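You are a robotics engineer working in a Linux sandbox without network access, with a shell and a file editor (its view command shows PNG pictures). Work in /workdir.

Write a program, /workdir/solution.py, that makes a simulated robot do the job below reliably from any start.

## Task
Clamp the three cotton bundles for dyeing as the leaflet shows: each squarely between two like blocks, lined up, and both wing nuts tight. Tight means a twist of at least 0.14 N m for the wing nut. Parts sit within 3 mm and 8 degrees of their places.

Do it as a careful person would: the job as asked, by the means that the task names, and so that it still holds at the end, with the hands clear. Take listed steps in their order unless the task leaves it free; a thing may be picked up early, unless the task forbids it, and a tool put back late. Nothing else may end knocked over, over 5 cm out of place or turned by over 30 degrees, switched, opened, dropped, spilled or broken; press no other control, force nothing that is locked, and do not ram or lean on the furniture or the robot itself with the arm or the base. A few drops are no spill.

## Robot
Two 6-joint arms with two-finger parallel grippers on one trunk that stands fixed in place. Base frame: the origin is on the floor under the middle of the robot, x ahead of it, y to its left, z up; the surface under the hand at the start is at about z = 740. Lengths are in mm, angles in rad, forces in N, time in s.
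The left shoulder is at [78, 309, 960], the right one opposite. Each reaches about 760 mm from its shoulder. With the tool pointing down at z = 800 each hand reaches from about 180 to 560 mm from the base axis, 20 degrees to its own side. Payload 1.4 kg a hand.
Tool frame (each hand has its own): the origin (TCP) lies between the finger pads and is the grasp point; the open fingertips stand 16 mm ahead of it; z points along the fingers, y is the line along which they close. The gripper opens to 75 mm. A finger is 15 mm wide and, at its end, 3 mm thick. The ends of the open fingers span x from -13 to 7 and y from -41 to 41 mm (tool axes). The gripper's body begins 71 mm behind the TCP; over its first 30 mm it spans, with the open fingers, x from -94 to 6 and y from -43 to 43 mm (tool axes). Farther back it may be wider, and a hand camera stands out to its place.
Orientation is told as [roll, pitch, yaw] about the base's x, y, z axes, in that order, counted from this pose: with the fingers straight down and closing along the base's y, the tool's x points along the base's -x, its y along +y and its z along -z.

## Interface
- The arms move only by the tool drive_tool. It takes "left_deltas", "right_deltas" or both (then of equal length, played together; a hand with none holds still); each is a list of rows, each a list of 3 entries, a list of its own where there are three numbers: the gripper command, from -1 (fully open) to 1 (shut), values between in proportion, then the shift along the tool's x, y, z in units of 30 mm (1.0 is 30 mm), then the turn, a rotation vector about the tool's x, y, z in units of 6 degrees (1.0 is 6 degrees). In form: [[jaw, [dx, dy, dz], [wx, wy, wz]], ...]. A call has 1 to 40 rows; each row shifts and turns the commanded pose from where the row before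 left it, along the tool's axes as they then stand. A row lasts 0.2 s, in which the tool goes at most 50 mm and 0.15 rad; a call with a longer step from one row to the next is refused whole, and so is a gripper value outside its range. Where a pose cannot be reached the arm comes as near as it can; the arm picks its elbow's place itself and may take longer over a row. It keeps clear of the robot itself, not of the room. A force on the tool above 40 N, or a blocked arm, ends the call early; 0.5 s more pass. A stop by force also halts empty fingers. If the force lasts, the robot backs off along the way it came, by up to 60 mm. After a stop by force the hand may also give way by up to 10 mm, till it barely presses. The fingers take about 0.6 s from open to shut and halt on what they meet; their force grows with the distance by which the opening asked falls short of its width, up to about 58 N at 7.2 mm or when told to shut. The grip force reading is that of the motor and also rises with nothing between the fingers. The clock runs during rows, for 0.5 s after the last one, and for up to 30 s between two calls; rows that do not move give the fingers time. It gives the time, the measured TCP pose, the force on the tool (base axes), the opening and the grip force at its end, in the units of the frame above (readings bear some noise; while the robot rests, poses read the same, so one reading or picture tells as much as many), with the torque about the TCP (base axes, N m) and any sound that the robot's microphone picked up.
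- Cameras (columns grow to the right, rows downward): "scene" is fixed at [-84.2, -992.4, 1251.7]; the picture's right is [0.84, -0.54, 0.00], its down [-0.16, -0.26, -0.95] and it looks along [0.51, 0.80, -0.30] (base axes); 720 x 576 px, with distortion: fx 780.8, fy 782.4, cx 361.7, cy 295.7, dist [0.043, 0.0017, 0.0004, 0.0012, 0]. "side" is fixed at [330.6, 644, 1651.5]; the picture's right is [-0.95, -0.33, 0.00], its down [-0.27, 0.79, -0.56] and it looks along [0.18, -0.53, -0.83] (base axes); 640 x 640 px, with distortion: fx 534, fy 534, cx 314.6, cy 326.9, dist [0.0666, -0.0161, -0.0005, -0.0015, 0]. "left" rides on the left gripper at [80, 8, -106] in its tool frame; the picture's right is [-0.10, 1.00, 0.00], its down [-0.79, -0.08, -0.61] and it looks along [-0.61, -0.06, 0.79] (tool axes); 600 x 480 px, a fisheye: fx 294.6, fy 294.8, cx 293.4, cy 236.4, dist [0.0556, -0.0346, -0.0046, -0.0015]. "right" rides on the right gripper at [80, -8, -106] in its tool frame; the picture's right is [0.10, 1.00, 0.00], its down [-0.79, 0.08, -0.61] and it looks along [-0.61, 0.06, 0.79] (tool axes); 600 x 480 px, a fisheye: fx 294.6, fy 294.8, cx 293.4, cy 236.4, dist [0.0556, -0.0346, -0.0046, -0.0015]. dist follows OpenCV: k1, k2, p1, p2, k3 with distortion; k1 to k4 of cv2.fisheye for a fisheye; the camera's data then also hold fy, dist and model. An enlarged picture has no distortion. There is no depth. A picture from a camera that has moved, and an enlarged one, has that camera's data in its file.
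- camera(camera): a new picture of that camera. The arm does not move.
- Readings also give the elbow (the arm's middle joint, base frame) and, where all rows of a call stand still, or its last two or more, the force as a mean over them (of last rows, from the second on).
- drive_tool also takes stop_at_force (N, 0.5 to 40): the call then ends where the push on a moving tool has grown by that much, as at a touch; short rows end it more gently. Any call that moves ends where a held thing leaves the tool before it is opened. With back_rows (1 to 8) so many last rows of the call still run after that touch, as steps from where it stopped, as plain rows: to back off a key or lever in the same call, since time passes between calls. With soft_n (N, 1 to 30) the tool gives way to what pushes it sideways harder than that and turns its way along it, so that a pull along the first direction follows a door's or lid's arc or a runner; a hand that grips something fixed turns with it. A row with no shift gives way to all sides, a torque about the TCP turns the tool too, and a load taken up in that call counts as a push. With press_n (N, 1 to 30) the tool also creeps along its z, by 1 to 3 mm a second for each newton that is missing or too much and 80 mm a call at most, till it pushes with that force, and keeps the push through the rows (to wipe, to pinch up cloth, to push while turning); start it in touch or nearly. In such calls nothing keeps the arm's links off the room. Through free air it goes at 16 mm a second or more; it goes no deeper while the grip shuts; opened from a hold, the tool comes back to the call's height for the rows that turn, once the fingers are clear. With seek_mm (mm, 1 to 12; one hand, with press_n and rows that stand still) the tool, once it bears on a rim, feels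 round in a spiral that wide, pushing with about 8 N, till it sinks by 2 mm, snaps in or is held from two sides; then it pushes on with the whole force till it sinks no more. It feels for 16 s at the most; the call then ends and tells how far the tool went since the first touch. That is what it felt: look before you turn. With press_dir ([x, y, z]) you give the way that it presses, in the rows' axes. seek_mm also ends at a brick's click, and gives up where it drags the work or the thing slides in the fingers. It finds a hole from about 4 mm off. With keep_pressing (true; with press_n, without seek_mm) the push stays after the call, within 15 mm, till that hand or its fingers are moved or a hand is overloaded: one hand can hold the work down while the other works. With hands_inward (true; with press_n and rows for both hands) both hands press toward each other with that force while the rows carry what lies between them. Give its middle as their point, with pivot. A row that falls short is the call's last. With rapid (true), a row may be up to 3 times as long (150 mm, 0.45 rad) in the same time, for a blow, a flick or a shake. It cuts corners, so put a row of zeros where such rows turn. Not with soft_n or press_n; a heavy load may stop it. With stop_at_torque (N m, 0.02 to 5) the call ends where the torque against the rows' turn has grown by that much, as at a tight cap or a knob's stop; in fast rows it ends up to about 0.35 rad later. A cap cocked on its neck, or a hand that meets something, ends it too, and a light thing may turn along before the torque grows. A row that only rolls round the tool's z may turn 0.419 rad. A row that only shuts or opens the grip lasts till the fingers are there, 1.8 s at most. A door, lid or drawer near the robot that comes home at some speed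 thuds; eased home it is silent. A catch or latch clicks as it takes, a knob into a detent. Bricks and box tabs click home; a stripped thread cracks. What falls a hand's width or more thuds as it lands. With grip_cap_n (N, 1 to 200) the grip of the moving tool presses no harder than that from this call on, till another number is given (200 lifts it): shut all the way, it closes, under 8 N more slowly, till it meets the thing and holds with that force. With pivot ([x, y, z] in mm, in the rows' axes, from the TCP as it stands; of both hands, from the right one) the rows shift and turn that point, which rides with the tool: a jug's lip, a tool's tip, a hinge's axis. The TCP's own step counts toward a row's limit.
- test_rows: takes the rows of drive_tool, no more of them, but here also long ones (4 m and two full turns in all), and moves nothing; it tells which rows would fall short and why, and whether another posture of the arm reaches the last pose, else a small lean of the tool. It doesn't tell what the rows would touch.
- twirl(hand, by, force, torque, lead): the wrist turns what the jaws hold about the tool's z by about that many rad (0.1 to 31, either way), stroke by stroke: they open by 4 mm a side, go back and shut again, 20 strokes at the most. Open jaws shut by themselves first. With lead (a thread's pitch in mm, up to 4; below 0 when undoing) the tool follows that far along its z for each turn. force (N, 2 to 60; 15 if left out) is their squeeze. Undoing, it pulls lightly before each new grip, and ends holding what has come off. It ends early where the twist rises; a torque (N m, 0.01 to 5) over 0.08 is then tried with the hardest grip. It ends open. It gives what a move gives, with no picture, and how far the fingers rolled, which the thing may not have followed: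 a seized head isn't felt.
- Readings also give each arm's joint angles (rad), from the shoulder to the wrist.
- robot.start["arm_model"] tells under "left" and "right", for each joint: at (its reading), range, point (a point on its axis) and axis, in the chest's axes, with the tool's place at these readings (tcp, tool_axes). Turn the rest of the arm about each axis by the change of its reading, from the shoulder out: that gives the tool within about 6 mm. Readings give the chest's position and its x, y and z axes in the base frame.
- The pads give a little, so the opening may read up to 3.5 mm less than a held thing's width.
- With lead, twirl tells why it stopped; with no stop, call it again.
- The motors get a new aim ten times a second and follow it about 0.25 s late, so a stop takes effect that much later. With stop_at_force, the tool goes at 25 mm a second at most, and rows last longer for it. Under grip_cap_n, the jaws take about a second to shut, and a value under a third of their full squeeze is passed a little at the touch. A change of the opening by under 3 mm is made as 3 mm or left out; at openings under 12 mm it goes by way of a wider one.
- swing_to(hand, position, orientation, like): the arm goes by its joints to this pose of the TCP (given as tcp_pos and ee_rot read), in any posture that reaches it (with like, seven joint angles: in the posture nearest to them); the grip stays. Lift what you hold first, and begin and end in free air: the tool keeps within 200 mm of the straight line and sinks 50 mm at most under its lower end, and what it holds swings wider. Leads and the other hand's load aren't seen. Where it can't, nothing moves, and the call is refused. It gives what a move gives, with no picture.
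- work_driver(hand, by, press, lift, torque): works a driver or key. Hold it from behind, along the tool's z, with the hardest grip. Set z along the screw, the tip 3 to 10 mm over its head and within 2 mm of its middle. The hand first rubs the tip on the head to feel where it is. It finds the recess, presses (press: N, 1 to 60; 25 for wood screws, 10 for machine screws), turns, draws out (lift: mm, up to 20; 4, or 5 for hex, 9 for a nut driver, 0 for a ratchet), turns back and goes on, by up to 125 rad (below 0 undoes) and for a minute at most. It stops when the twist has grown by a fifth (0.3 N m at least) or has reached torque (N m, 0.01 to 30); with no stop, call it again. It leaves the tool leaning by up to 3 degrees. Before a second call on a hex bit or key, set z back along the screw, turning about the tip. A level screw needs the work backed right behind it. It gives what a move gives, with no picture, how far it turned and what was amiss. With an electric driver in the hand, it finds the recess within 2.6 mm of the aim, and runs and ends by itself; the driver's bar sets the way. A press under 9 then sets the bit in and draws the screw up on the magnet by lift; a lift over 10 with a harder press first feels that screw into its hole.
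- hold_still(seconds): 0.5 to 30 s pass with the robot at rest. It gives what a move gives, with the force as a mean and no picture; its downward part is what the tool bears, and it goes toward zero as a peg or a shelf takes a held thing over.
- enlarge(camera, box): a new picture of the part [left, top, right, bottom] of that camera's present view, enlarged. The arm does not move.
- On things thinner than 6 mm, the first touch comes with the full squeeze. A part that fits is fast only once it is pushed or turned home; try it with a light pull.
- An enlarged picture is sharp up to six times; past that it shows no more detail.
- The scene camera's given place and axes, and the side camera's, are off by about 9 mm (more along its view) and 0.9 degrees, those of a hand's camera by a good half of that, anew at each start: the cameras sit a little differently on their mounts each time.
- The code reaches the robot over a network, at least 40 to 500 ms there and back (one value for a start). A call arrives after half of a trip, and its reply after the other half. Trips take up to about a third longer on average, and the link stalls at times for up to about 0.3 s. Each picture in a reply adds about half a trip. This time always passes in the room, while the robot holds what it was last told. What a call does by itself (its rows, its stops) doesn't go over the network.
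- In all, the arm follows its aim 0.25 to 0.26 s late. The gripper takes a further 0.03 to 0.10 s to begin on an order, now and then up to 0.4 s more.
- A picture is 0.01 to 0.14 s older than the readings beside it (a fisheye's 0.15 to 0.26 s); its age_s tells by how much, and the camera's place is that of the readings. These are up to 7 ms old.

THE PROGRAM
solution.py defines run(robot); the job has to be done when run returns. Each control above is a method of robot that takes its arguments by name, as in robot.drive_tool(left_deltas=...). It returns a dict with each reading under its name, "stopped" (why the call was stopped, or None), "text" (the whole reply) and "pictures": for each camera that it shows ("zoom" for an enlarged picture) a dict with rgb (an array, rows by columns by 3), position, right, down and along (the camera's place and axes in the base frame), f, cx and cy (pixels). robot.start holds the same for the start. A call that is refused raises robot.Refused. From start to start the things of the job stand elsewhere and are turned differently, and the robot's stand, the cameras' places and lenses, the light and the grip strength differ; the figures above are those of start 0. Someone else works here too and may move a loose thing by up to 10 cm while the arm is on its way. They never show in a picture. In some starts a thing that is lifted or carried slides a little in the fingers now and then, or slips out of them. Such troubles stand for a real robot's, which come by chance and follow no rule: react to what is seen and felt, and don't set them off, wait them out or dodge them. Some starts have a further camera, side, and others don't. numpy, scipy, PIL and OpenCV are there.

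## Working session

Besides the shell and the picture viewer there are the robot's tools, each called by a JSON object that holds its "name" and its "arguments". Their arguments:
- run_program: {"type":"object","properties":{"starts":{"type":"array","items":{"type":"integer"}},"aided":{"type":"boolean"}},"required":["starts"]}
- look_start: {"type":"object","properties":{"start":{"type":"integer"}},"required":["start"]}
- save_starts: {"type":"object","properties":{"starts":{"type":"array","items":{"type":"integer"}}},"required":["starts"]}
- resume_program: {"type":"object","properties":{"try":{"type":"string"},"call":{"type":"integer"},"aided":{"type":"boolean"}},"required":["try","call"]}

Start 0 reads:
time: 0.0
left_tcp_pos: [279.7, 433.8, 981.6]
left_ee_rot: [0.01, -0.002, 0.004]
left_force: [0.3, -0.1, -0.6]
left_wrist_torque: [0.0, 0.04, 0.01]
left_grip_width: 74.9
left_gripper_force: 0.2
left_joint angles: [-0.464, 0.084, 0.0, 1.731, 1.321, 1.58, -0.461]
left_elbow: [98.1, 318.9, 1223.0]
right_tcp_pos: [327.3, -220.6, 983.9]
right_ee_rot: [0.004, -0.002, 0.002]
right_force: [-1.1, -0.3, 0.0]
right_wrist_torque: [-0.01, -0.03, 0.0]
right_grip_width: 74.9
right_gripper_force: 0.0
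right_joint angles: [0.248, 0.185, 0.0, 1.607, 1.346, 1.567, 0.246]
right_elbow: [126.0, -283.0, 1218.9]
chest position: [-0.1, -0.0, 960.2]
chest axes: [[1.0, -0.0002, 0.0], [0.0002, 1.0, 0.0], [0.0, 0.0, 1.0]]
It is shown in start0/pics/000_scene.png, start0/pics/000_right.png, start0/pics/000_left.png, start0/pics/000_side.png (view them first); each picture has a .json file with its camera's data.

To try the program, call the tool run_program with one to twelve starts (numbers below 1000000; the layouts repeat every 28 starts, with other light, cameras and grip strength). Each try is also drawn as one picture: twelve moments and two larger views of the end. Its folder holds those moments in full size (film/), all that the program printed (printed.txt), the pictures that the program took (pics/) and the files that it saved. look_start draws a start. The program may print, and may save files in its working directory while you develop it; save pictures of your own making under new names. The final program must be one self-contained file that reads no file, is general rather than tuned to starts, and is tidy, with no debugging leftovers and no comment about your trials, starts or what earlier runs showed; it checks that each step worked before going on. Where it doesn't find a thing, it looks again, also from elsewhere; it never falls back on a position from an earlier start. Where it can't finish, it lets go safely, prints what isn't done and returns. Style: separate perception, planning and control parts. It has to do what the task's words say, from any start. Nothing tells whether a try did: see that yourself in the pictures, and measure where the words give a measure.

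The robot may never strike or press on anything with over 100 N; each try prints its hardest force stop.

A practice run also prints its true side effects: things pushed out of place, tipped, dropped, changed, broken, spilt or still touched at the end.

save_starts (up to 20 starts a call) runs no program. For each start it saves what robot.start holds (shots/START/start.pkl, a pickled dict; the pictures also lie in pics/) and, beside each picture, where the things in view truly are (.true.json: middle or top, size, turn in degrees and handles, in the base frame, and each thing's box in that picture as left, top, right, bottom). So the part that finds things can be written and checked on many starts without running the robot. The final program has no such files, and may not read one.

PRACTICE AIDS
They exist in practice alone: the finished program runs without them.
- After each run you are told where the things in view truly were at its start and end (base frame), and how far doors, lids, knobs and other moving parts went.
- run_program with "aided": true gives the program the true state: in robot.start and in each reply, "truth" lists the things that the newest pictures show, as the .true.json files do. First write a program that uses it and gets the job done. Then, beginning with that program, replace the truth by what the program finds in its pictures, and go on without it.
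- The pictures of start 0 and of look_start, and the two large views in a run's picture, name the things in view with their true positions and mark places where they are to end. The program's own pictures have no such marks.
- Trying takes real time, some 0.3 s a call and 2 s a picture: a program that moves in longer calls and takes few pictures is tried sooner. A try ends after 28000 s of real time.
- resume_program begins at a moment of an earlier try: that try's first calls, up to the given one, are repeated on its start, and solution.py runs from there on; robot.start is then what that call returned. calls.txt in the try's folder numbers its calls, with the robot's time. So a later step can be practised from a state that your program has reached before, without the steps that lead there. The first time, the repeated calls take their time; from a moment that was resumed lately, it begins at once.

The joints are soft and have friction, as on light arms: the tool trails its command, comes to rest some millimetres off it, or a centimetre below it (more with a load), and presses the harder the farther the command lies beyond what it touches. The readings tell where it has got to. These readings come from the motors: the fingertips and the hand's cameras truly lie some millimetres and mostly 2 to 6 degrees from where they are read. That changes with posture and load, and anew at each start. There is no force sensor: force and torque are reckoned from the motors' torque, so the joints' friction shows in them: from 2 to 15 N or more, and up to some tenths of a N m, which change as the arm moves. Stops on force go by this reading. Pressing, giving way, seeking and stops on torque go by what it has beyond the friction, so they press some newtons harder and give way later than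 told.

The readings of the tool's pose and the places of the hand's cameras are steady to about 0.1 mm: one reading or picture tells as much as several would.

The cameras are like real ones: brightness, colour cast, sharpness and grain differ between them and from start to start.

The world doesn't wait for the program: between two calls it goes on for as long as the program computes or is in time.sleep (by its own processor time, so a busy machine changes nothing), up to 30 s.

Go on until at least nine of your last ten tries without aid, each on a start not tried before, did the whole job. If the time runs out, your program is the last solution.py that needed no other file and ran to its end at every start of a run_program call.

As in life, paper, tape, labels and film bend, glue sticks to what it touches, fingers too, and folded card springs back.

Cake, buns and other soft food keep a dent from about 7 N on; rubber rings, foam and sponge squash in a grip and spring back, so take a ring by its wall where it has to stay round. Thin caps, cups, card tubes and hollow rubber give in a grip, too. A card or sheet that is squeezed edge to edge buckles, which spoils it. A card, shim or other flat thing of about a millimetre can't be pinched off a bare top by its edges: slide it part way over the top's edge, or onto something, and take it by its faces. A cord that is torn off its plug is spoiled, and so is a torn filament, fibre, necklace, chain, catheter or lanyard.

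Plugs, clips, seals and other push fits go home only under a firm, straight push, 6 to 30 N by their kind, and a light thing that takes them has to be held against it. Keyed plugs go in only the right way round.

```bash
cd /workdir; ls -laR . | head -60; nproc; free -g; python3 -V; python3 -c "import cv2, scipy, numpy; print(cv2.__version__, scipy.__version__, numpy.__version__)"; pip list 2>/dev/null | head -60
```

```text
.:
total 16
drwxr-xr-x  4 agent agent 4096 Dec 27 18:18 .
drwxr-xr-x 22 root  root  4096 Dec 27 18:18 ..
drwxr-xr-x  2 agent agent 4096 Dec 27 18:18 pics
drwxr-xr-x  3 agent agent 4096 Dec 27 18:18 start0

./pics:
total 8
drwxr-xr-x 2 agent agent 4096 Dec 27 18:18 .
drwxr-xr-x 4 agent agent 4096 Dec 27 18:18 ..

./start0:
total 12
drwxr-xr-x 3 agent agent 4096 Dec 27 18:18 .
drwxr-xr-x 4 agent agent 4096 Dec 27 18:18 ..
drwxr-xr-x 2 agent agent 4096 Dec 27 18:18 pics

./start0/pics:
total 1988
drwxr-xr-x 2 agent agent   4096 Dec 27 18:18 .
drwxr-xr-x 3 agent agent   4096 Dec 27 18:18 ..
-rw-r--r-- 1 agent agent    274 Jan  1  1970 000_left.json
-rw-r--r-- 1 agent agent 387594 Jan  1  1970 000_left.png
-rw-r--r-- 1 agent agent    273 Jan  1  1970 000_right.json
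-rw-r--r-- 1 agent agent 458949 Jan  1  1970 000_right.png
-rw-r--r-- 1 agent agent    272 Jan  1  1970 000_scene.json
-rw-r--r-- 1 agent agent 619794 Jan  1  1970 000_scene.png
-rw-r--r-- 1 agent agent    277 Jan  1  1970 000_side.json
-rw-r--r-- 1 agent agent 536018 Jan  1  1970 000_side.png
2
               total        used        free      shared  buff/cache   available
Mem:               3           0           3           0           0           3
Swap:              0           0           0
Python 3.13.15
4.12.0 1.16.1 2.3.5
```

View /workdir/start0/pics/000_scene.png

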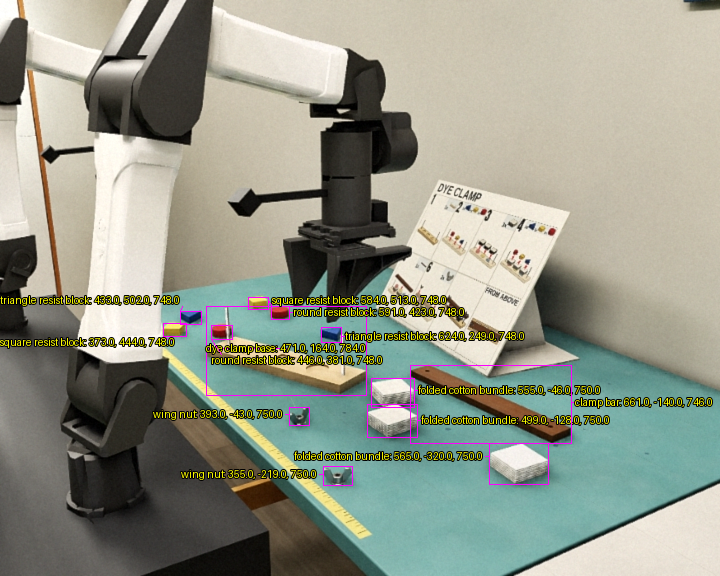

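View /workdir/start0/pics/000_right.png

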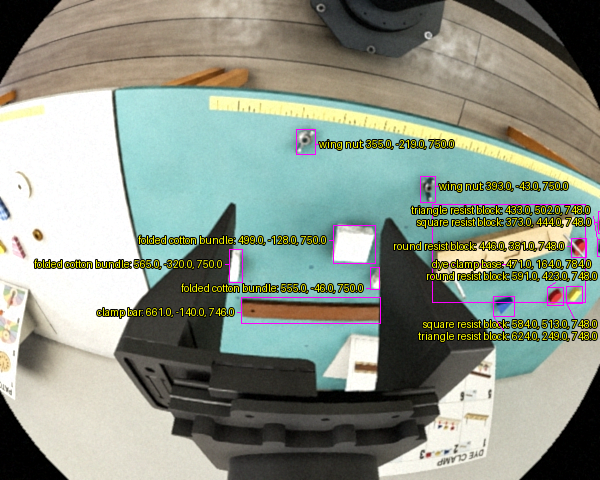

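View /workdir/start0/pics/000_left.png

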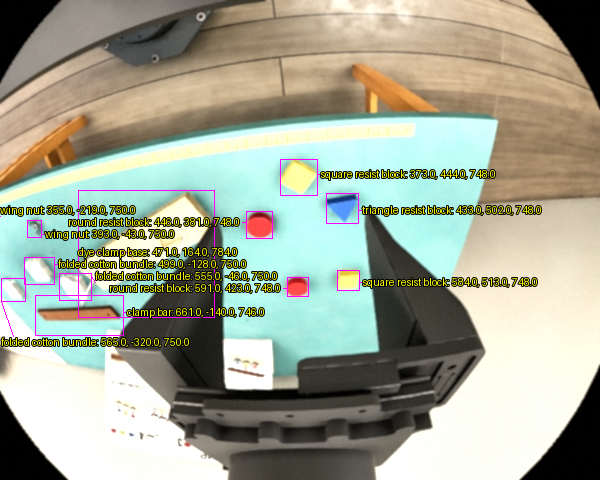

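View /workdir/start0/pics/000_side.png

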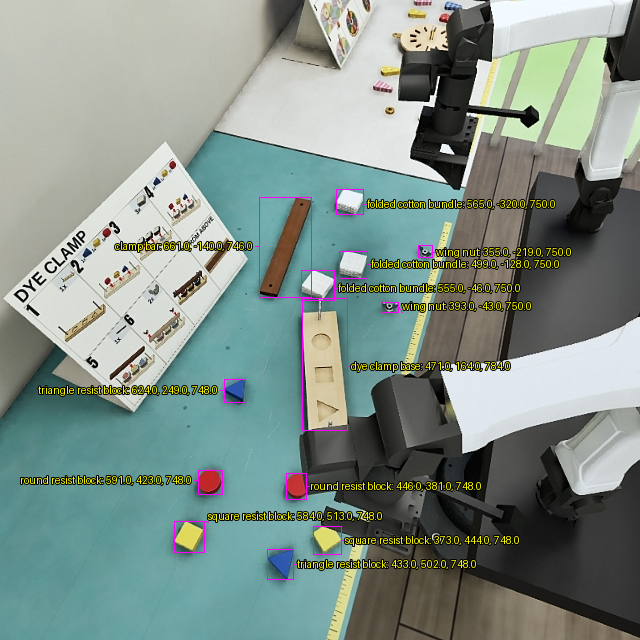

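{"name": "save_starts", "arguments": {"starts": [0,1,2,3,4,5,6,7,8,9,10,11,12,13,14,15,16,17,18,19]}}

```text
shots/0: start.pkl, pics/000_scene.true.json, pics/000_right.true.json, pics/000_left.true.json, pics/000_side.true.json
shots/1: start.pkl, pics/000_scene.true.json, pics/000_right.true.json, pics/000_left.true.json, pics/000_side.true.json
shots/2: start.pkl, pics/000_scene.true.json, pics/000_right.true.json, pics/000_left.true.json, pics/000_side.true.json
shots/3: start.pkl, pics/000_scene.true.json, pics/000_right.true.json, pics/000_left.true.json, pics/000_side.true.json
shots/4: start.pkl, pics/000_scene.true.json, pics/000_right.true.json, pics/000_left.true.json, pics/000_side.true.json
shots/5: start.pkl, pics/000_scene.true.json, pics/000_right.true.json, pics/000_left.true.json, pics/000_side.true.json
shots/6: start.pkl, pics/000_scene.true.json, pics/000_right.true.json, pics/000_left.true.json, pics/000_side.true.json
shots/7: start.pkl, pics/000_scene.true.json, pics/000_right.true.json, pics/000_left.true.json, pics/000_side.true.json
shots/8: start.pkl, pics/000_scene.true.json, pics/000_right.true.json, pics/000_left.true.json, pics/000_side.true.json
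shots/9: start.pkl, pics/000_scene.true.json, pics/000_right.true.json, pics/000_left.true.json, pics/000_side.true.json
shots/10: start.pkl, pics/000_scene.true.json, pics/000_right.true.json, pics/000_left.true.json, pics/000_side.true.json
shots/11: start.pkl, pics/000_scene.true.json, pics/000_right.true.json, pics/000_left.true.json, pics/000_side.true.json
shots/12: start.pkl, pics/000_scene.true.json, pics/000_right.true.json, pics/000_left.true.json, pics/000_side.true.json
shots/13: start.pkl, pics/000_scene.true.json, pics/000_right.true.json, pics/000_left.true.json, pics/000_side.true.json
shots/14: start.pkl, pics/000_scene.true.json, pics/000_right.true.json, pics/000_left.true.json, pics/000_side.true.json
shots/15: start.pkl, pics/000_scene.true.json, pics/000_right.true.json, pics/000_left.true.json, pics/000_side.true.json
shots/16: start.pkl, pics/000_scene.true.json, pics/000_right.true.json, pics/000_left.true.json, pics/000_side.true.json
shots/17: start.pkl, pics/000_scene.true.json, pics/000_right.true.json, pics/000_left.true.json, pics/000_side.true.json
shots/18: start.pkl, pics/000_scene.true.json, pics/000_right.true.json, pics/000_left.true.json, pics/000_side.true.json
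shots/19: start.pkl, pics/000_scene.true.json, pics/000_right.true.json, pics/000_left.true.json, pics/000_side.true.json
```

```bash
cd /workdir; cat start0/pics/*.json; ls -R shots | head -40
```

```text
{"position": [199.2, 440.6, 1088.6], "right": [0.0941, 0.9955, 0.0107], "down": [0.7864, -0.081, 0.6123], "along": [0.6104, -0.0492, -0.7905], "f": 294.6, "cx": 293.4, "cy": 236.4, "fy": 294.8, "dist": [0.0556, -0.0346, -0.0046, -0.0015], "model": "fisheye", "age_s": 0.178}{"position": [247.3, -228.8, 1089.5], "right": [-0.0997, 0.995, 0.0035], "down": [0.7858, 0.0767, 0.6137], "along": [0.6104, 0.064, -0.7895], "f": 294.6, "cx": 293.4, "cy": 236.4, "fy": 294.8, "dist": [0.0556, -0.0346, -0.0046, -0.0015], "model": "fisheye", "age_s": 0.227}{"position": [-84.2, -992.4, 1251.7], "right": [0.8438, -0.5367, 0.0], "down": [-0.1637, -0.2573, -0.9524], "along": [0.5111, 0.8036, -0.305], "f": 780.8, "cx": 361.7, "cy": 295.7, "fy": 782.4, "dist": [0.043, 0.0017, 0.0004, 0.0012, 0], "model": "radial", "age_s": 0.047}{"position": [330.6, 644.0, 1651.5], "right": [-0.9455, -0.3257, 0.0], "down": [-0.2706, 0.7855, -0.5566], "along": [0.1813, -0.5262, -0.8308], "f": 534.0, "cx": 314.6, "cy": 326.9, "fy": 534.0, "dist": [0.0666, -0.0161, -0.0005, -0.0015, 0], "model": "radial", "age_s": 0.031}shots:
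0
1
10
11
12
13
14
15
16
17
18
19
2
3
4
5
6
7
8
9

shots/0:
pics
start.pkl

shots/0/pics:
000_left.json
000_left.png
000_left.true.json
000_right.json
000_right.png
000_right.true.json
000_scene.json
000_scene.png
000_scene.true.json
000_side.json
000_side.png
000_side.true.json
```

{"name": "save_starts", "arguments": {"starts": [20,21,22,23,24,25,26,27,28,29,30,31]}}

```text
shots/20: start.pkl, pics/000_scene.true.json, pics/000_right.true.json, pics/000_left.true.json, pics/000_side.true.json
shots/21: start.pkl, pics/000_scene.true.json, pics/000_right.true.json, pics/000_left.true.json, pics/000_side.true.json
shots/22: start.pkl, pics/000_scene.true.json, pics/000_right.true.json, pics/000_left.true.json, pics/000_side.true.json
shots/23: start.pkl, pics/000_scene.true.json, pics/000_right.true.json, pics/000_left.true.json, pics/000_side.true.json
shots/24: start.pkl, pics/000_scene.true.json, pics/000_right.true.json, pics/000_left.true.json, pics/000_side.true.json
shots/25: start.pkl, pics/000_scene.true.json, pics/000_right.true.json, pics/000_left.true.json, pics/000_side.true.json
shots/26: start.pkl, pics/000_scene.true.json, pics/000_right.true.json, pics/000_left.true.json, pics/000_side.true.json
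shots/27: start.pkl, pics/000_scene.true.json, pics/000_right.true.json, pics/000_left.true.json, pics/000_side.true.json
shots/28: start.pkl, pics/000_scene.true.json, pics/000_right.true.json, pics/000_left.true.json, pics/000_side.true.json
shots/29: start.pkl, pics/000_scene.true.json, pics/000_right.true.json, pics/000_left.true.json, pics/000_side.true.json
shots/30: start.pkl, pics/000_scene.true.json, pics/000_right.true.json, pics/000_left.true.json, pics/000_side.true.json
shots/31: start.pkl, pics/000_scene.true.json, pics/000_right.true.json, pics/000_left.true.json, pics/000_side.true.json
```

```bash
cd /workdir; cat shots/0/pics/000_side.true.json; echo; python3 -c "
import pickle
s=pickle.load(open('shots/0/start.pkl','rb'))
for k,v in s.items():
    if k=='pictures':
        for c,p in v.items(): print(c,{a:(b.shape if a=='rgb' else b) for a,b in p.items()})
    else: print(k,':',v)
"
```

```text
{"time_s": 0.0, "things": [{"name": "dye clamp base", "centre": [471.0, 164.0, 784.0], "size": [300.0, 72.0, 88.0], "yaw": 112.0, "tilt": 0, "foot_top_z": [740.0, 827.0], "box": [302, 298, 347, 430]}, {"name": "round resist block", "centre": [446.0, 381.0, 748.0], "size": [38.0, 38.0, 16.0], "yaw": -107.0, "tilt": 0, "foot_top_z": [740.0, 756.0], "box": [286, 473, 306, 499]}, {"name": "round resist block", "centre": [591.0, 423.0, 748.0], "size": [38.0, 38.0, 16.0], "yaw": -81.0, "tilt": 0, "foot_top_z": [740.0, 756.0], "box": [198, 470, 222, 494]}, {"name": "folded cotton bundle", "centre": [555.0, -46.0, 750.0], "size": [52.0, 52.0, 20.0], "yaw": -11.0, "tilt": 0, "foot_top_z": [740.0, 760.0], "box": [301, 270, 334, 300]}, {"name": "square resist block", "centre": [373.0, 444.0, 748.0], "size": [33.0, 33.0, 16.0], "yaw": -38.0, "tilt": 0, "foot_top_z": [740.0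, 756.0], "box": [313, 526, 341, 554]}, {"name": "square resist block", "centre": [584.0, 513.0, 748.0], "size": [33.0, 33.0, 16.0], "yaw": -95.0, "tilt": 0, "foot_top_z": [740.0, 756.0], "box": [174, 521, 204, 552]}, {"name": "folded cotton bundle", "centre": [499.0, -128.0, 750.0], "size": [52.0, 52.0, 20.0], "yaw": -88.0, "tilt": 0, "foot_top_z": [740.0, 760.0], "box": [339, 251, 367, 278]}, {"name": "triangle resist block", "centre": [433.0, 502.0, 748.0], "size": [43.0, 38.0, 16.0], "yaw": -84.0, "tilt": 0, "foot_top_z": [740.0, 756.0], "box": [267, 549, 293, 579]}, {"name": "triangle resist block", "centre": [624.0, 249.0, 748.0], "size": [43.0, 38.0, 16.0], "yaw": -71.0, "tilt": 0, "foot_top_z": [740.0, 756.0], "box": [224, 379, 245, 402]}, {"name": "folded cotton bundle", "centre": [565.0, -320.0, 750.0], "size": [52.0, 52.0, 20.0], "yaw": -94.0, "tilt": 0, "foot_top_z": [740.0, 760.0], "box": [336, 189, 363, 214]}, {"name": "clamp bar", "centre": [661.0, -140.0, 746.0], "size": [300.0, 40.0, 12.0], "yaw": 95.0, "tilt": 0, "foot_top_z": [740.0, 752.0], "box": [259, 197, 311, 297]}, {"name": "wing nut", "centre": [393.0, -43.0, 750.0], "size": [36.0, 19.0, 20.0], "yaw": 12.0, "tilt": 0, "foot_top_z": [740.0, 760.0], "box": [381, 302, 398, 312]}, {"name": "wing nut", "centre": [355.0, -219.0, 750.0], "size": [36.0, 19.0, 20.0], "yaw": -27.0, "tilt": 0, "foot_top_z": [740.0, 760.0], "box": [418, 245, 432, 257]}]}
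stopped : None
text : time: 0.0
left_tcp_pos: [279.7, 433.8, 981.6]
left_ee_rot: [0.01, -0.002, 0.004]
left_force: [0.3, -0.1, -0.6]
left_wrist_torque: [0.0, 0.04, 0.01]
left_grip_width: 74.9
left_gripper_force: 0.2
left_joint angles: [-0.464, 0.084, 0.0, 1.731, 1.321, 1.58, -0.461]
left_elbow: [98.1, 318.9, 1223.0]
right_tcp_pos: [327.3, -220.6, 983.9]
right_ee_rot: [0.004, -0.002, 0.002]
right_force: [-1.1, -0.3, 0.0]
right_wrist_torque: [-0.01, -0.03, 0.0]
right_grip_width: 74.9
right_gripper_force: 0.0
right_joint angles: [0.248, 0.185, 0.0, 1.607, 1.346, 1.567, 0.246]
right_elbow: [126.0, -283.0, 1218.9]
chest position: [-0.1, -0.0, 960.2]
chest axes: [[1.0, -0.0002, 0.0], [0.0002, 1.0, 0.0], [0.0, 0.0, 1.0]]
time : 0.0
left_tcp_pos : [279.7, 433.8, 981.6]
left_ee_rot : [0.01, -0.002, 0.004]
left_force : [0.3, -0.1, -0.6]
left_wrist_torque : [0.0, 0.04, 0.01]
left_grip_width : 74.9
left_gripper_force : 0.2
left_joint angles : [-0.464, 0.084, 0.0, 1.731, 1.321, 1.58, -0.461]
left_elbow : [98.1, 318.9, 1223.0]
right_tcp_pos : [327.3, -220.6, 983.9]
right_ee_rot : [0.004, -0.002, 0.002]
right_force : [-1.1, -0.3, 0.0]
right_wrist_torque : [-0.01, -0.03, 0.0]
right_grip_width : 74.9
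right_gripper_force : 0.0
right_joint angles : [0.248, 0.185, 0.0, 1.607, 1.346, 1.567, 0.246]
right_elbow : [126.0, -283.0, 1218.9]
chest position : [-0.1, -0.0, 960.2]
chest axes : [[1.0, -0.0002, 0.0], [0.0002, 1.0, 0.0], [0.0, 0.0, 1.0]]
scene {'position': array([ -84.2, -992.4, 1251.7]), 'right': array([ 0.8438, -0.5367,  0.    ]), 'down': array([-0.1637, -0.2573, -0.9524]), 'along': array([ 0.5111,  0.8036, -0.305 ]), 'f': 780.8, 'cx': 361.7, 'cy': 295.7, 'fy': 782.4, 'dist': array([0.043 , 0.0017, 0.0004, 0.0012, 0.    ]), 'model': 'radial', 'age_s': 0.047, 'rgb': (576, 720, 3)}
right {'position': array([ 247.3, -228.8, 1089.5]), 'right': array([-0.0997,  0.995 ,  0.0035]), 'down': array([0.7858, 0.0767, 0.6137]), 'along': array([ 0.6104,  0.064 , -0.7895]), 'f': 294.6, 'cx': 293.4, 'cy': 236.4, 'fy': 294.8, 'dist': array([ 0.0556, -0.0346, -0.0046, -0.0015]), 'model': 'fisheye', 'age_s': 0.227, 'rgb': (480, 600, 3)}
left {'position': array([ 199.2,  440.6, 1088.6]), 'right': array([0.0941, 0.9955, 0.0107]), 'down': array([ 0.7864, -0.081 ,  0.6123]), 'along': array([ 0.6104, -0.0492, -0.7905]), 'f': 294.6, 'cx': 293.4, 'cy': 236.4, 'fy': 294.8, 'dist': array([ 0.0556, -0.0346, -0.0046, -0.0015]), 'model': 'fisheye', 'age_s': 0.178, 'rgb': (480, 600, 3)}
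side {'position': array([ 330.6,  644. , 1651.5]), 'right': array([-0.9455, -0.3257,  0.    ]), 'down': array([-0.2706,  0.7855, -0.5566]), 'along': array([ 0.1813, -0.5262, -0.8308]), 'f': 534.0, 'cx': 314.6, 'cy': 326.9, 'fy': 534.0, 'dist': array([ 0.0666, -0.0161, -0.0005, -0.0015,  0.    ]), 'model': 'radial', 'age_s': 0.031, 'rgb': (640, 640, 3)}
arm_model : {'left': {'at': [-0.46496, 0.08325, 0.0, 1.73137, 1.32069, 1.57952, -0.46164], 'range': [[-2.58309, 3.01942], [-1.53589, 2.05949], [0.0, 0.0], [0.03491, 3.05433], [-1.53589, 1.53589], [0.03491, 3.10669], [-2.05949, 2.05949]], 'point': [[60.0, 300.0, -40.9], [77.9, 308.9, 0.0], [77.9, 308.9, 0.0], [97.5, 318.8, 263.1], [322.9, 431.9, 262.2], [358.7, 449.8, 188.5], [323.4, 432.5, 152.9]], 'axis': [[0.0, 0.0, -1.0], [-0.4484, 0.8938, 0.0], [0.0, 0.0, 0.0], [-0.4484, 0.8938, 0.0], [-0.4484, 0.8938, 0.0], [0.8938, 0.4484, 0.0064], [-0.0018, -0.0107, 0.9999]], 'slides': [False, False, False, False, False, False, False], 'tcp': [279.7, 433.7, 21.8], 'tool_axes': [[-1.0, -0.0034, -0.0019], [-0.0035, 0.9999, 0.0107], [0.0018, 0.0107, -0.9999]]}, 'right': {'at': [0.24801, 0.185, 0.0, 1.60745, 1.34617, 1.56765, 0.24557], 'range': [[-2.58309, 3.01942], [-1.53589, 2.05949], [0.0, 0.0], [0.03491, 3.05433], [-1.53589, 1.53589], [0.03491, 3.10669], [-2.05949, 2.05949]], 'point': [[60.0, -300.0, -40.9], [79.4, -295.1, 0.0], [79.4, -295.1, 0.0], [126.4, -283.1, 259.5], [370.9, -221.2, 264.2], [409.4, -211.5, 190.3], [371.2, -221.1, 154.9]], 'axis': [[0.0, 0.0, 1.0], [-0.2455, 0.9694, 0.0], [0.0, 0.0, 0.0], [-0.2455, 0.9694, 0.0], [-0.2455, 0.9694, 0.0], [-0.9694, -0.2455, -0.0029], [0.0021, 0.0038, -1.0]], 'slides': [False, False, False, False, False, False, False], 'tcp': [327.5, -220.7, 23.8], 'tool_axes': [[-1.0, -0.0025, -0.0021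], [-0.0025, 1.0, 0.0038], [0.0021, 0.0038, -1.0]]}}
```

```bash
cd /workdir; cat > dump.py <<'E'
import json,glob,pickle,numpy as np
for s in range(32):
    th={}
    for f in glob.glob(f'shots/{s}/pics/*.true.json'):
        for t in json.load(open(f))['things']:
            th[(t['name'],tuple(t['centre']))]=t
    st=pickle.load(open(f'shots/{s}/start.pkl','rb'))
    print('---',s,list(st['pictures']),st['left_tcp_pos'],st['right_tcp_pos'],st['chest position'], 'scene',st['pictures']['scene']['position'], st['pictures']['side']['position'] if 'side' in st['pictures'] else None)
    print('; '.join(f"{k[0].split()[0] if k[0]!='dye clamp base' else 'BASE'} {[int(x) for x in k[1]]} {int(t['yaw'])}" for k,t in sorted(th.items())), len(th))
    print(set((t['name'].split()[0],tuple(t['size'])) for t in th.values()) if s<4 else '')
E
python3 dump.py
```

```text
--- 0 ['scene', 'right', 'left', 'side'] [279.7, 433.8, 981.6] [327.3, -220.6, 983.9] [-0.1, -0.0, 960.2] scene [ -84.2 -992.4 1251.7] [ 330.6  644.  1651.5]
clamp [661, -140, 746] 95; BASE [471, 164, 784] 112; folded [499, -128, 750] -88; folded [555, -46, 750] -11; folded [565, -320, 750] -94; round [446, 381, 748] -107; round [591, 423, 748] -81; square [373, 444, 748] -38; square [584, 513, 748] -95; triangle [433, 502, 748] -84; triangle [624, 249, 748] -71; wing [355, -219, 750] -27; wing [393, -43, 750] 12 13
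{('folded', (52.0, 52.0, 20.0)), ('round', (38.0, 38.0, 16.0)), ('square', (33.0, 33.0, 16.0)), ('wing', (36.0, 19.0, 20.0)), ('clamp', (300.0, 40.0, 12.0)), ('dye', (300.0, 72.0, 88.0)), ('triangle', (43.0, 38.0, 16.0))}
--- 1 ['scene', 'right', 'left', 'side'] [307.8, 378.0, 984.3] [324.4, -340.7, 984.0] [-0.1, 0.1, 960.0] scene [ 219.2 -825.4 1149.3] [ 568.9  964.8 1406.9]
clamp [585, 261, 746] 90; BASE [596, -214, 784] -74; folded [402, -313, 750] -114; folded [441, -198, 750] -99; folded [456, -95, 750] -14; round [405, 373, 748] -85; round [464, 436, 748] -112; square [317, 445, 748] -75; square [479, 568, 748] 135; triangle [329, 545, 748] -87; triangle [352, 297, 748] -97; wing [297, -98, 750] -144; wing [358, -92, 750] -89 13
{('folded', (52.0, 52.0, 20.0)), ('round', (38.0, 38.0, 16.0)), ('square', (33.0, 33.0, 16.0)), ('wing', (36.0, 19.0, 20.0)), ('clamp', (300.0, 40.0, 12.0)), ('dye', (300.0, 72.0, 88.0)), ('triangle', (43.0, 38.0, 16.0))}
--- 2 ['scene', 'right', 'left', 'side'] [283.3, 429.5, 980.8] [327.1, -221.8, 1007.8] [-0.0, -0.2, 959.9] scene [   17.  -1065.3  1151.8] [ 333.8  637.5 1709. ]
clamp [687, 72, 746] -72; BASE [468, 145, 784] 136; folded [470, -299, 750] -88; folded [523, -58, 750] -61; folded [601, -213, 750] -115; round [365, 339, 748] -174; round [571, 455, 748] 18; square [554, 311, 748] -95; square [591, 520, 748] -85; triangle [444, 534, 748] -47; triangle [471, 381, 748] 76; wing [392, -53, 750] -131; wing [456, -185, 750] -92 13
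{('folded', (52.0, 52.0, 20.0)), ('round', (38.0, 38.0, 16.0)), ('square', (33.0, 33.0, 16.0)), ('wing', (36.0, 19.0, 20.0)), ('clamp', (300.0, 40.0, 12.0)), ('dye', (300.0, 72.0, 88.0)), ('triangle', (43.0, 38.0, 16.0))}
--- 3 ['scene', 'right', 'left', 'side'] [245.1, 478.8, 982.7] [315.3, -111.4, 983.7] [-0.1, -0.1, 960.0] scene [  92.1 1415.4 1255.6] [ 144.5  712.  1669.6]
clamp [688, 353, 746] -107; BASE [483, 265, 784] 120; folded [548, -223, 750] -66; folded [557, 15, 750] -104; folded [591, -83, 750] 104; round [430, 481, 748] -86; round [520, 543, 748] -115; square [456, 571, 748] -98; square [526, 675, 748] -146; triangle [386, 614, 748] -104; triangle [508, 474, 748] -66; wing [470, 38, 750] 20; wing [519, -58, 750] 75 13
{('folded', (52.0, 52.0, 20.0)), ('round', (38.0, 38.0, 16.0)), ('square', (33.0, 33.0, 16.0)), ('wing', (36.0, 19.0, 20.0)), ('clamp', (300.0, 40.0, 12.0)), ('dye', (300.0, 72.0, 88.0)), ('triangle', (43.0, 38.0, 16.0))}
--- 4 ['scene', 'right', 'left', 'side'] [266.9, 453.9, 981.6] [295.0, -156.9, 983.6] [-0.1, 0.0, 960.0] scene [ 315.8 1057.9 1094.5] [ 627.7 1120.  1772.1]
clamp [701, 370, 746] 86; BASE [475, 152, 784] -74; folded [557, -210, 750] -127; folded [612, -104, 750] -14; folded [708, 17, 750] -122; round [421, 408, 748] -65; round [487, 374, 748] -110; square [398, 480, 748] 69; square [574, 513, 748] -88; triangle [470, 595, 748] -88; triangle [623, 329, 748] -105; wing [418, -95, 750] -155; wing [467, -147, 750] -55 13

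--- 5 ['scene', 'right', 'left', 'side'] [290.3, 417.7, 982.1] [316.1, -236.3, 983.7] [-0.0, -0.0, 960.1] scene [  110.8 -1127.5  1166.1] [  23.5  475.9 1693.8]
clamp [531, 146, 746] 99; BASE [361, 117, 784] -116; folded [392, -142, 750] -109; folded [477, -81, 750] -86; folded [535, -304, 750] -95; round [311, 328, 748] -59; round [478, 478, 748] -82; square [288, 395, 748] -84; square [401, 486, 748] -80; triangle [323, 502, 748] 93; triangle [374, 329, 748] -84; wing [324, -123, 750] -108; wing [415, -236, 750] -37 13

--- 6 ['scene', 'right', 'left', 'side'] [265.6, 459.0, 982.6] [304.6, -137.2, 983.8] [0.0, 0.1, 959.8] scene [ 290.9 -744.2 1158.9] [-199.2 -933.9 2082.4]
clamp [618, 165, 746] 99; BASE [486, 227, 784] 79; folded [336, 2, 750] -107; folded [520, -247, 750] -68; folded [559, -117, 750] -111; round [303, 360, 748] -53; round [366, 436, 748] -92; square [452, 499, 748] -50; square [544, 612, 748] -80; triangle [321, 546, 748] -53; triangle [446, 425, 748] -85; wing [346, -82, 750] -138; wing [388, -159, 750] -77 13

--- 7 ['scene', 'right', 'left', 'side'] [254.9, 466.4, 982.4] [313.3, -117.9, 983.9] [-0.1, -0.0, 960.2] scene [-282.9 1231.7 1274.4] [ 163.7 -546.8 1980.9]
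clamp [581, 341, 746] -93; BASE [445, 219, 784] 77; folded [438, -232, 750] -90; folded [450, -48, 750] -62; folded [539, -17, 750] -28; round [299, 427, 748] -97; round [449, 488, 748] -133; square [270, 492, 748] -49; square [501, 591, 748] 49; triangle [364, 425, 748] -73; triangle [421, 618, 748] -56; wing [319, -66, 750] -71; wing [369, -64, 750] -64 13

--- 8 ['scene', 'right', 'left', 'side'] [305.3, 383.6, 1003.7] [317.9, -364.5, 983.8] [-0.1, 0.1, 959.9] scene [ 356.3  951.  1197.9] [ 663.3 -574.1 1586.2]
clamp [586, -15, 746] 85; BASE [391, 47, 784] -71; folded [446, -374, 750] -69; folded [451, -162, 750] -161; folded [532, -241, 750] -103; round [382, 247, 748] 77; round [549, 430, 748] -90; square [408, 369, 748] 99; square [432, 499, 748] -68; triangle [336, 387, 748] 84; triangle [501, 247, 748] -49; wing [340, -193, 750] -141; wing [436, -297, 750] -6 13

--- 9 ['scene', 'right', 'left', 'side'] [257.4, 466.7, 983.3] [257.5, -90.7, 1028.7] [-0.0, -0.1, 960.1] scene [ -56.6  990.2 1133.4] [ 505.6  761.7 1669.3]
clamp [570, 184, 746] -78; BASE [384, 201, 784] 53; folded [440, -50, 750] 139; folded [529, -31, 750] 41; folded [536, -197, 750] 27; round [352, 422, 748] -126; round [492, 451, 748] -138; square [336, 491, 748] -49; square [418, 604, 748] 114; triangle [258, 567, 748] -71; triangle [419, 416, 748] -177; wing [279, -34, 750] -114; wing [341, -63, 750] -85 13

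--- 10 ['scene', 'right', 'left', 'side'] [247.4, 481.6, 983.9] [316.9, -105.7, 983.7] [0.1, -0.0, 960.0] scene [ 335.  1134.5 1072. ] [ 259.5 1173.9 1771. ]
clamp [662, 233, 746] -91; BASE [455, 288, 784] 136; folded [420, -217, 750] 93; folded [513, 8, 750] -91; folded [601, -49, 750] -118; round [439, 466, 748] 171; round [632, 566, 748] -55; square [434, 554, 748] -80; square [566, 652, 748] -119; triangle [522, 540, 748] -85; triangle [547, 462, 748] -94; wing [384, 70, 750] 154; wing [420, -79, 750] -73 13

--- 11 ['scene', 'right', 'left', 'side'] [279.5, 437.1, 982.9] [291.0, -163.5, 983.7] [-0.1, 0.0, 959.9] scene [ 166.4 -775.5 1085.5] [-302.5 1352.4 1941. ]
clamp [565, 252, 746] -83; BASE [358, 109, 784] -22; folded [441, -164, 750] -125; folded [461, -37, 750] -70; folded [529, -280, 750] 150; round [305, 344, 748] -114; round [502, 472, 748] 134; square [318, 488, 748] -67; square [414, 598, 748] -84; triangle [289, 558, 748] -27; triangle [426, 452, 748] -94; wing [330, -44, 750] 37; wing [390, -69, 750] -92 13

--- 12 ['scene', 'right', 'left', 'side'] [290.6, 415.9, 984.7] [308.5, -245.7, 983.5] [-0.1, 0.0, 960.2] scene [  27.4  924.7 1078.5] [ 703.5  895.4 1853. ]
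clamp [321, 126, 746] 100; BASE [563, 129, 784] 87; folded [308, -356, 750] 87; folded [406, -173, 750] -115; folded [549, -119, 750] 25; round [259, 314, 748] -4; round [340, 320, 748] -132; square [402, 387, 748] -92; square [499, 467, 748] -94; triangle [343, 473, 748] -63; triangle [480, 328, 748] -100; wing [278, -186, 750] -69; wing [393, -96, 750] -96 13

--- 13 ['scene', 'right', 'left', 'side'] [227.4, 500.8, 983.4] [261.0, -80.5, 983.6] [-0.1, -0.1, 959.9] scene [ -52.7 1395.5 1307. ] [ 724.   837.7 1575.7]
clamp [572, 227, 746] -92; BASE [375, 284, 784] -44; folded [342, -165, 750] -61; folded [485, 108, 750] -81; folded [519, -19, 750] -88; round [272, 473, 748] -65; round [503, 486, 748] -96; square [252, 574, 748] -6; square [459, 661, 748] 91; triangle [266, 639, 748] -74; triangle [418, 520, 748] -104; wing [331, 40, 750] 57; wing [392, -4, 750] -91 13

--- 14 ['scene', 'right', 'left', 'side'] [279.0, 435.8, 981.2] [285.5, -172.6, 1031.9] [-0.0, -0.0, 960.0] scene [  73.3 -694.1 1248. ] [ 727.8 -575.8 1483.3]
clamp [599, -47, 746] 86; BASE [484, 130, 784] -89; folded [385, -4, 750] -141; folded [478, -306, 750] -68; folded [484, -184, 750] 21; round [378, 336, 748] -125; round [561, 388, 748] -130; square [354, 459, 748] -100; square [462, 441, 748] 115; triangle [350, 542, 748] -82; triangle [459, 345, 748] -80; wing [307, -91, 750] 179; wing [393, -134, 750] 46 13

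--- 15 ['scene', 'right', 'left', 'side'] [284.9, 425.2, 981.9] [310.8, -242.9, 983.7] [-0.2, -0.1, 960.0] scene [  -83.2 -1060.5  1175.6] [ 726.6  867.8 1434.8]
clamp [592, 117, 746] -87; BASE [446, 133, 784] 117; folded [447, -89, 750] -59; folded [473, -318, 750] 84; folded [614, -205, 750] -75; round [376, 352, 748] -67; round [567, 442, 748] -89; square [415, 442, 748] -48; square [515, 527, 748] 23; triangle [409, 531, 748] -59; triangle [526, 370, 748] -87; wing [310, -124, 750] -171; wing [423, -185, 750] -158 13

--- 16 ['scene', 'right', 'left', 'side'] [283.9, 426.8, 980.1] [289.3, -167.1, 982.8] [-0.1, 0.1, 959.9] scene [ 260.5 -809.  1139.2] [ 131.  -647.  1964.6]
clamp [575, 74, 746] 103; BASE [407, 151, 784] -75; folded [370, -302, 750] -113; folded [394, -169, 750] -118; folded [468, -59, 750] -38; round [296, 253, 748] -99; round [460, 444, 748] -107; square [310, 347, 748] -100; square [432, 558, 748] -124; triangle [349, 481, 748] -73; triangle [385, 371, 748] 3; wing [307, -160, 750] -45; wing [318, -29, 750] -179 13

--- 17 ['scene', 'right', 'left', 'side'] [255.1, 471.2, 1023.9] [262.2, -78.4, 983.1] [0.1, 0.0, 960.1] scene [ 272.1 -679.1 1177.8] [ 813.7 1197.3 1749.1]
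clamp [664, 343, 746] -94; BASE [477, 258, 784] 129; folded [504, -215, 750] -67; folded [574, 12, 750] 7; folded [606, -117, 750] -83; round [378, 462, 748] -80; round [590, 552, 748] -119; square [491, 569, 748] -90; square [625, 613, 748] 81; triangle [387, 660, 748] -54; triangle [508, 457, 748] -74; wing [343, -76, 750] -69; wing [400, 61, 750] -155 13

--- 18 ['scene', 'right', 'left', 'side'] [283.1, 431.4, 981.3] [293.6, -159.8, 1007.5] [-0.0, 0.0, 960.1] scene [  79.   969.4 1066.2] [ 288.1 -349.4 1709.1]
clamp [638, 291, 746] 87; BASE [512, 139, 784] -71; folded [508, -279, 750] -99; folded [572, -182, 750] 84; folded [577, -90, 750] -164; round [419, 327, 748] -88; round [493, 372, 748] -147; square [418, 420, 748] -54; square [525, 453, 748] -18; triangle [473, 573, 748] -51; triangle [563, 373, 748] -76; wing [432, -200, 750] -77; wing [484, -88, 750] -130 13

--- 19 ['scene', 'right', 'left', 'side'] [283.3, 433.5, 982.9] [323.2, -227.8, 983.5] [0.0, 0.1, 960.0] scene [  34.  -707.4 1097.5] [ 712.2  800.  1497.7]
clamp [639, -1, 746] 98; BASE [456, 139, 784] 54; folded [508, -317, 750] -85; folded [539, -82, 750] -112; folded [546, -184, 750] -70; round [375, 326, 748] -115; round [537, 459, 748] -126; square [348, 395, 748] -99; square [582, 529, 748] -134; triangle [339, 492, 748] -72; triangle [526, 370, 748] -94; wing [374, -138, 750] -110; wing [454, -123, 750] 173 13

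--- 20 ['scene', 'right', 'left', 'side'] [300.9, 393.8, 981.7] [298.4, -258.2, 983.9] [-0.1, 0.0, 959.7] scene [-132.1 1186.4 1181.8] [ 763.9 -621.4 1462.7]
clamp [611, 56, 746] -76; BASE [416, 49, 784] -60; folded [441, -152, 750] -115; folded [515, -341, 750] -101; folded [525, -172, 750] -66; round [355, 260, 748] -62; round [559, 358, 748] -84; square [425, 399, 748] -54; square [579, 472, 748] -87; triangle [335, 482, 748] -21; triangle [558, 256, 748] -71; wing [348, -160, 750] -108; wing [371, -295, 750] -61 13

--- 21 ['scene', 'right', 'left', 'side'] [255.7, 468.7, 982.8] [262.5, -77.1, 983.6] [0.0, -0.2, 960.2] scene [ 123.2 -644.8 1084.1] [ 768.4 -424.7 1969.7]
clamp [524, 73, 746] 90; BASE [363, 205, 784] -81; folded [386, 6, 750] -101; folded [418, -101, 750] -79; folded [533, -161, 750] -105; round [304, 409, 748] 117; round [406, 547, 748] -23; square [272, 519, 748] 111; square [514, 560, 748] -133; triangle [421, 445, 748] -55; triangle [456, 649, 748] -36; wing [277, -48, 750] -101; wing [341, -73, 750] -63 13

--- 22 ['scene', 'right', 'left', 'side'] [339.5, 200.5, 983.8] [303.1, -142.6, 983.9] [0.1, 0.0, 959.9] scene [ 122.4 1111.  1213.8] [ 786.3 -345.1 1603.4]
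clamp [602, 192, 746] -100; BASE [455, 234, 784] 74; folded [377, -200, 750] -50; folded [474, 21, 750] 109; folded [579, -90, 750] -53; round [399, 457, 748] -64; round [600, 429, 748] -141; square [369, 526, 748] 43; square [497, 547, 748] -57; triangle [454, 676, 748] -39; triangle [533, 449, 748] -92; wing [366, -92, 750] -97; wing [371, 2, 750] -99 13

--- 23 ['scene', 'right', 'left', 'side'] [271.9, 443.3, 982.7] [288.9, -166.4, 984.0] [-0.1, 0.0, 960.0] scene [ 289.7 1433.2 1223.8] [ 380.   787.8 1648. ]
clamp [474, 227, 746] 6; BASE [480, 111, 784] 179; folded [478, -151, 750] -74; folded [501, -225, 750] -88; folded [583, -3, 750] -129; round [304, 324, 748] -33; round [566, 400, 748] -125; square [411, 363, 748] -106; square [486, 553, 748] 14; triangle [477, 328, 748] -80; triangle [486, 640, 748] -178; wing [307, -72, 750] -62; wing [484, -78, 750] 45 13

--- 24 ['scene', 'right', 'left', 'side'] [282.4, 427.2, 981.1] [316.1, -236.5, 983.7] [-0.0, 0.0, 959.9] scene [ 226.  -716.2 1161.4] [ 774.5  747.6 1469.4]
clamp [673, 94, 746] -84; BASE [460, 92, 784] -14; folded [520, -260, 750] -125; folded [563, -86, 750] -122; folded [651, -180, 750] -71; round [425, 319, 748] -108; round [644, 371, 748] -138; square [413, 397, 748] 52; square [582, 453, 748] -98; triangle [401, 470, 748] -59; triangle [575, 360, 748] -116; wing [376, -140, 750] -18; wing [493, -136, 750] -92 13

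--- 25 ['scene', 'right', 'left', 'side'] [289.2, 417.0, 981.4] [304.7, -251.3, 983.9] [0.3, 0.2, 959.9] scene [  75.4 1267.7 1145.8] [ 640.5  871.8 1435.1]
clamp [650, 165, 746] -90; BASE [517, 87, 784] -79; folded [569, -223, 750] -75; folded [614, -128, 750] -133; folded [677, -254, 750] -52; round [412, 212, 748] -105; round [446, 316, 748] -87; square [502, 389, 748] -83; square [683, 500, 748] -127; triangle [506, 469, 748] -66; triangle [536, 313, 748] -67; wing [393, -262, 750] -52; wing [436, -149, 750] -103 13

--- 26 ['scene', 'right', 'left', 'side'] [222.3, 497.7, 1031.6] [266.6, -61.3, 983.7] [0.1, 0.1, 960.1] scene [ -17.6 1486.1 1165.9] [ 381.1  988.4 1558.7]
clamp [461, 165, 746] 3; BASE [433, 333, 784] -145; folded [367, -144, 750] 157; folded [502, 93, 750] -92; folded [589, -35, 750] -89; round [350, 509, 748] -52; round [431, 606, 748] -3; square [330, 604, 748] -48; square [515, 662, 748] -60; triangle [420, 532, 748] -81; triangle [430, 708, 748] -1; wing [306, -26, 750] -43; wing [411, 54, 750] -156 13

--- 27 ['scene', 'right', 'left', 'side'] [278.9, 434.6, 982.2] [324.4, -225.1, 983.9] [0.2, -0.0, 960.1] scene [ -70.1  863.7 1097.8] [ 649.8  916.5 1896. ]
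clamp [638, -119, 746] -90; BASE [517, 119, 784] 80; folded [392, -19, 750] -106; folded [525, -279, 750] -86; folded [556, -98, 750] -160; round [357, 270, 748] 110; round [533, 382, 748] 160; square [394, 379, 748] -71; square [496, 519, 748] -134; triangle [384, 503, 748] -36; triangle [460, 361, 748] -86; wing [330, -207, 750] -65; wing [465, -94, 750] -130 13

--- 28 ['scene', 'right', 'left', 'side'] [281.9, 436.6, 982.5] [302.3, -142.1, 983.8] [-0.0, 0.1, 960.0] scene [ 555.   968.7 1206.6] [ 279.3  910.6 1880.8]
clamp [661, -140, 746] 95; BASE [471, 164, 784] 112; folded [499, -128, 750] -88; folded [555, -46, 750] -11; folded [565, -320, 750] -94; round [446, 381, 748] -107; round [591, 423, 748] -81; square [373, 444, 748] -38; square [584, 513, 748] -95; triangle [433, 502, 748] -84; triangle [624, 249, 748] -71; wing [355, -219, 750] -27; wing [393, -43, 750] 12 13

--- 29 ['scene', 'right', 'left', 'side'] [308.2, 378.5, 984.3] [262.1, -293.9, 983.7] [0.1, -0.0, 959.9] scene [ 182.2 1051.5 1088.2] [ 727.7 -645.4 1491.1]
clamp [585, 261, 746] 90; BASE [596, -214, 784] -74; folded [402, -313, 750] -114; folded [441, -198, 750] -99; folded [456, -95, 750] -14; round [405, 373, 748] -85; round [464, 436, 748] -112; square [317, 445, 748] -74; square [478, 568, 748] 135; triangle [329, 545, 748] -87; triangle [352, 297, 748] -97; wing [297, -98, 750] -144; wing [358, -92, 750] -89 13

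--- 30 ['scene', 'right', 'left', 'side'] [283.8, 431.4, 982.0] [283.3, -176.8, 1014.1] [-0.2, -0.1, 959.9] scene [  562.9 -1090.2  1398.9] [ 314.7 -210.1 1803.2]
clamp [687, 72, 746] -72; BASE [468, 145, 784] 136; folded [470, -299, 750] -88; folded [523, -58, 750] -61; folded [601, -213, 750] -115; round [365, 339, 748] -174; round [571, 455, 748] 18; square [554, 311, 748] -95; square [591, 520, 748] -85; triangle [444, 534, 748] -47; triangle [471, 381, 748] 76; wing [392, -53, 750] -131; wing [456, -185, 750] -92 13

--- 31 ['scene', 'right', 'left', 'side'] [246.0, 480.3, 983.1] [264.9, -70.7, 983.7] [-0.0, -0.0, 960.0] scene [ 335.1 -663.7 1250.5] [-452.8 1333.8 1802.1]
clamp [688, 353, 746] -107; BASE [483, 265, 784] 120; folded [548, -223, 750] -66; folded [557, 15, 750] -104; folded [591, -83, 750] 104; round [430, 481, 748] -86; round [520, 542, 748] -115; square [456, 571, 748] -98; square [526, 675, 748] -146; triangle [387, 614, 748] -104; triangle [508, 474, 748] -66; wing [470, 38, 750] 20; wing [519, -59, 750] 75 13
```

```bash
cd /workdir; python3 -c "
from PIL import Image
W=Image.new('RGB',(4*480,4*480))
for i in range(16):
    im=Image.open(f'shots/{i+1}/pics/000_side.png').resize((480,480)); W.paste(im,((i%4)*480,(i//4)*480))
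W.save('m_side.png')
W=Image.new('RGB',(4*480,4*384))
for i in range(16):
    im=Image.open(f'shots/{i+1}/pics/000_scene.png').resize((480,384)); W.paste(im,((i%4)*480,(i//4)*384))
W.save('m_scene.png')
"
```

```text
(no output)
```

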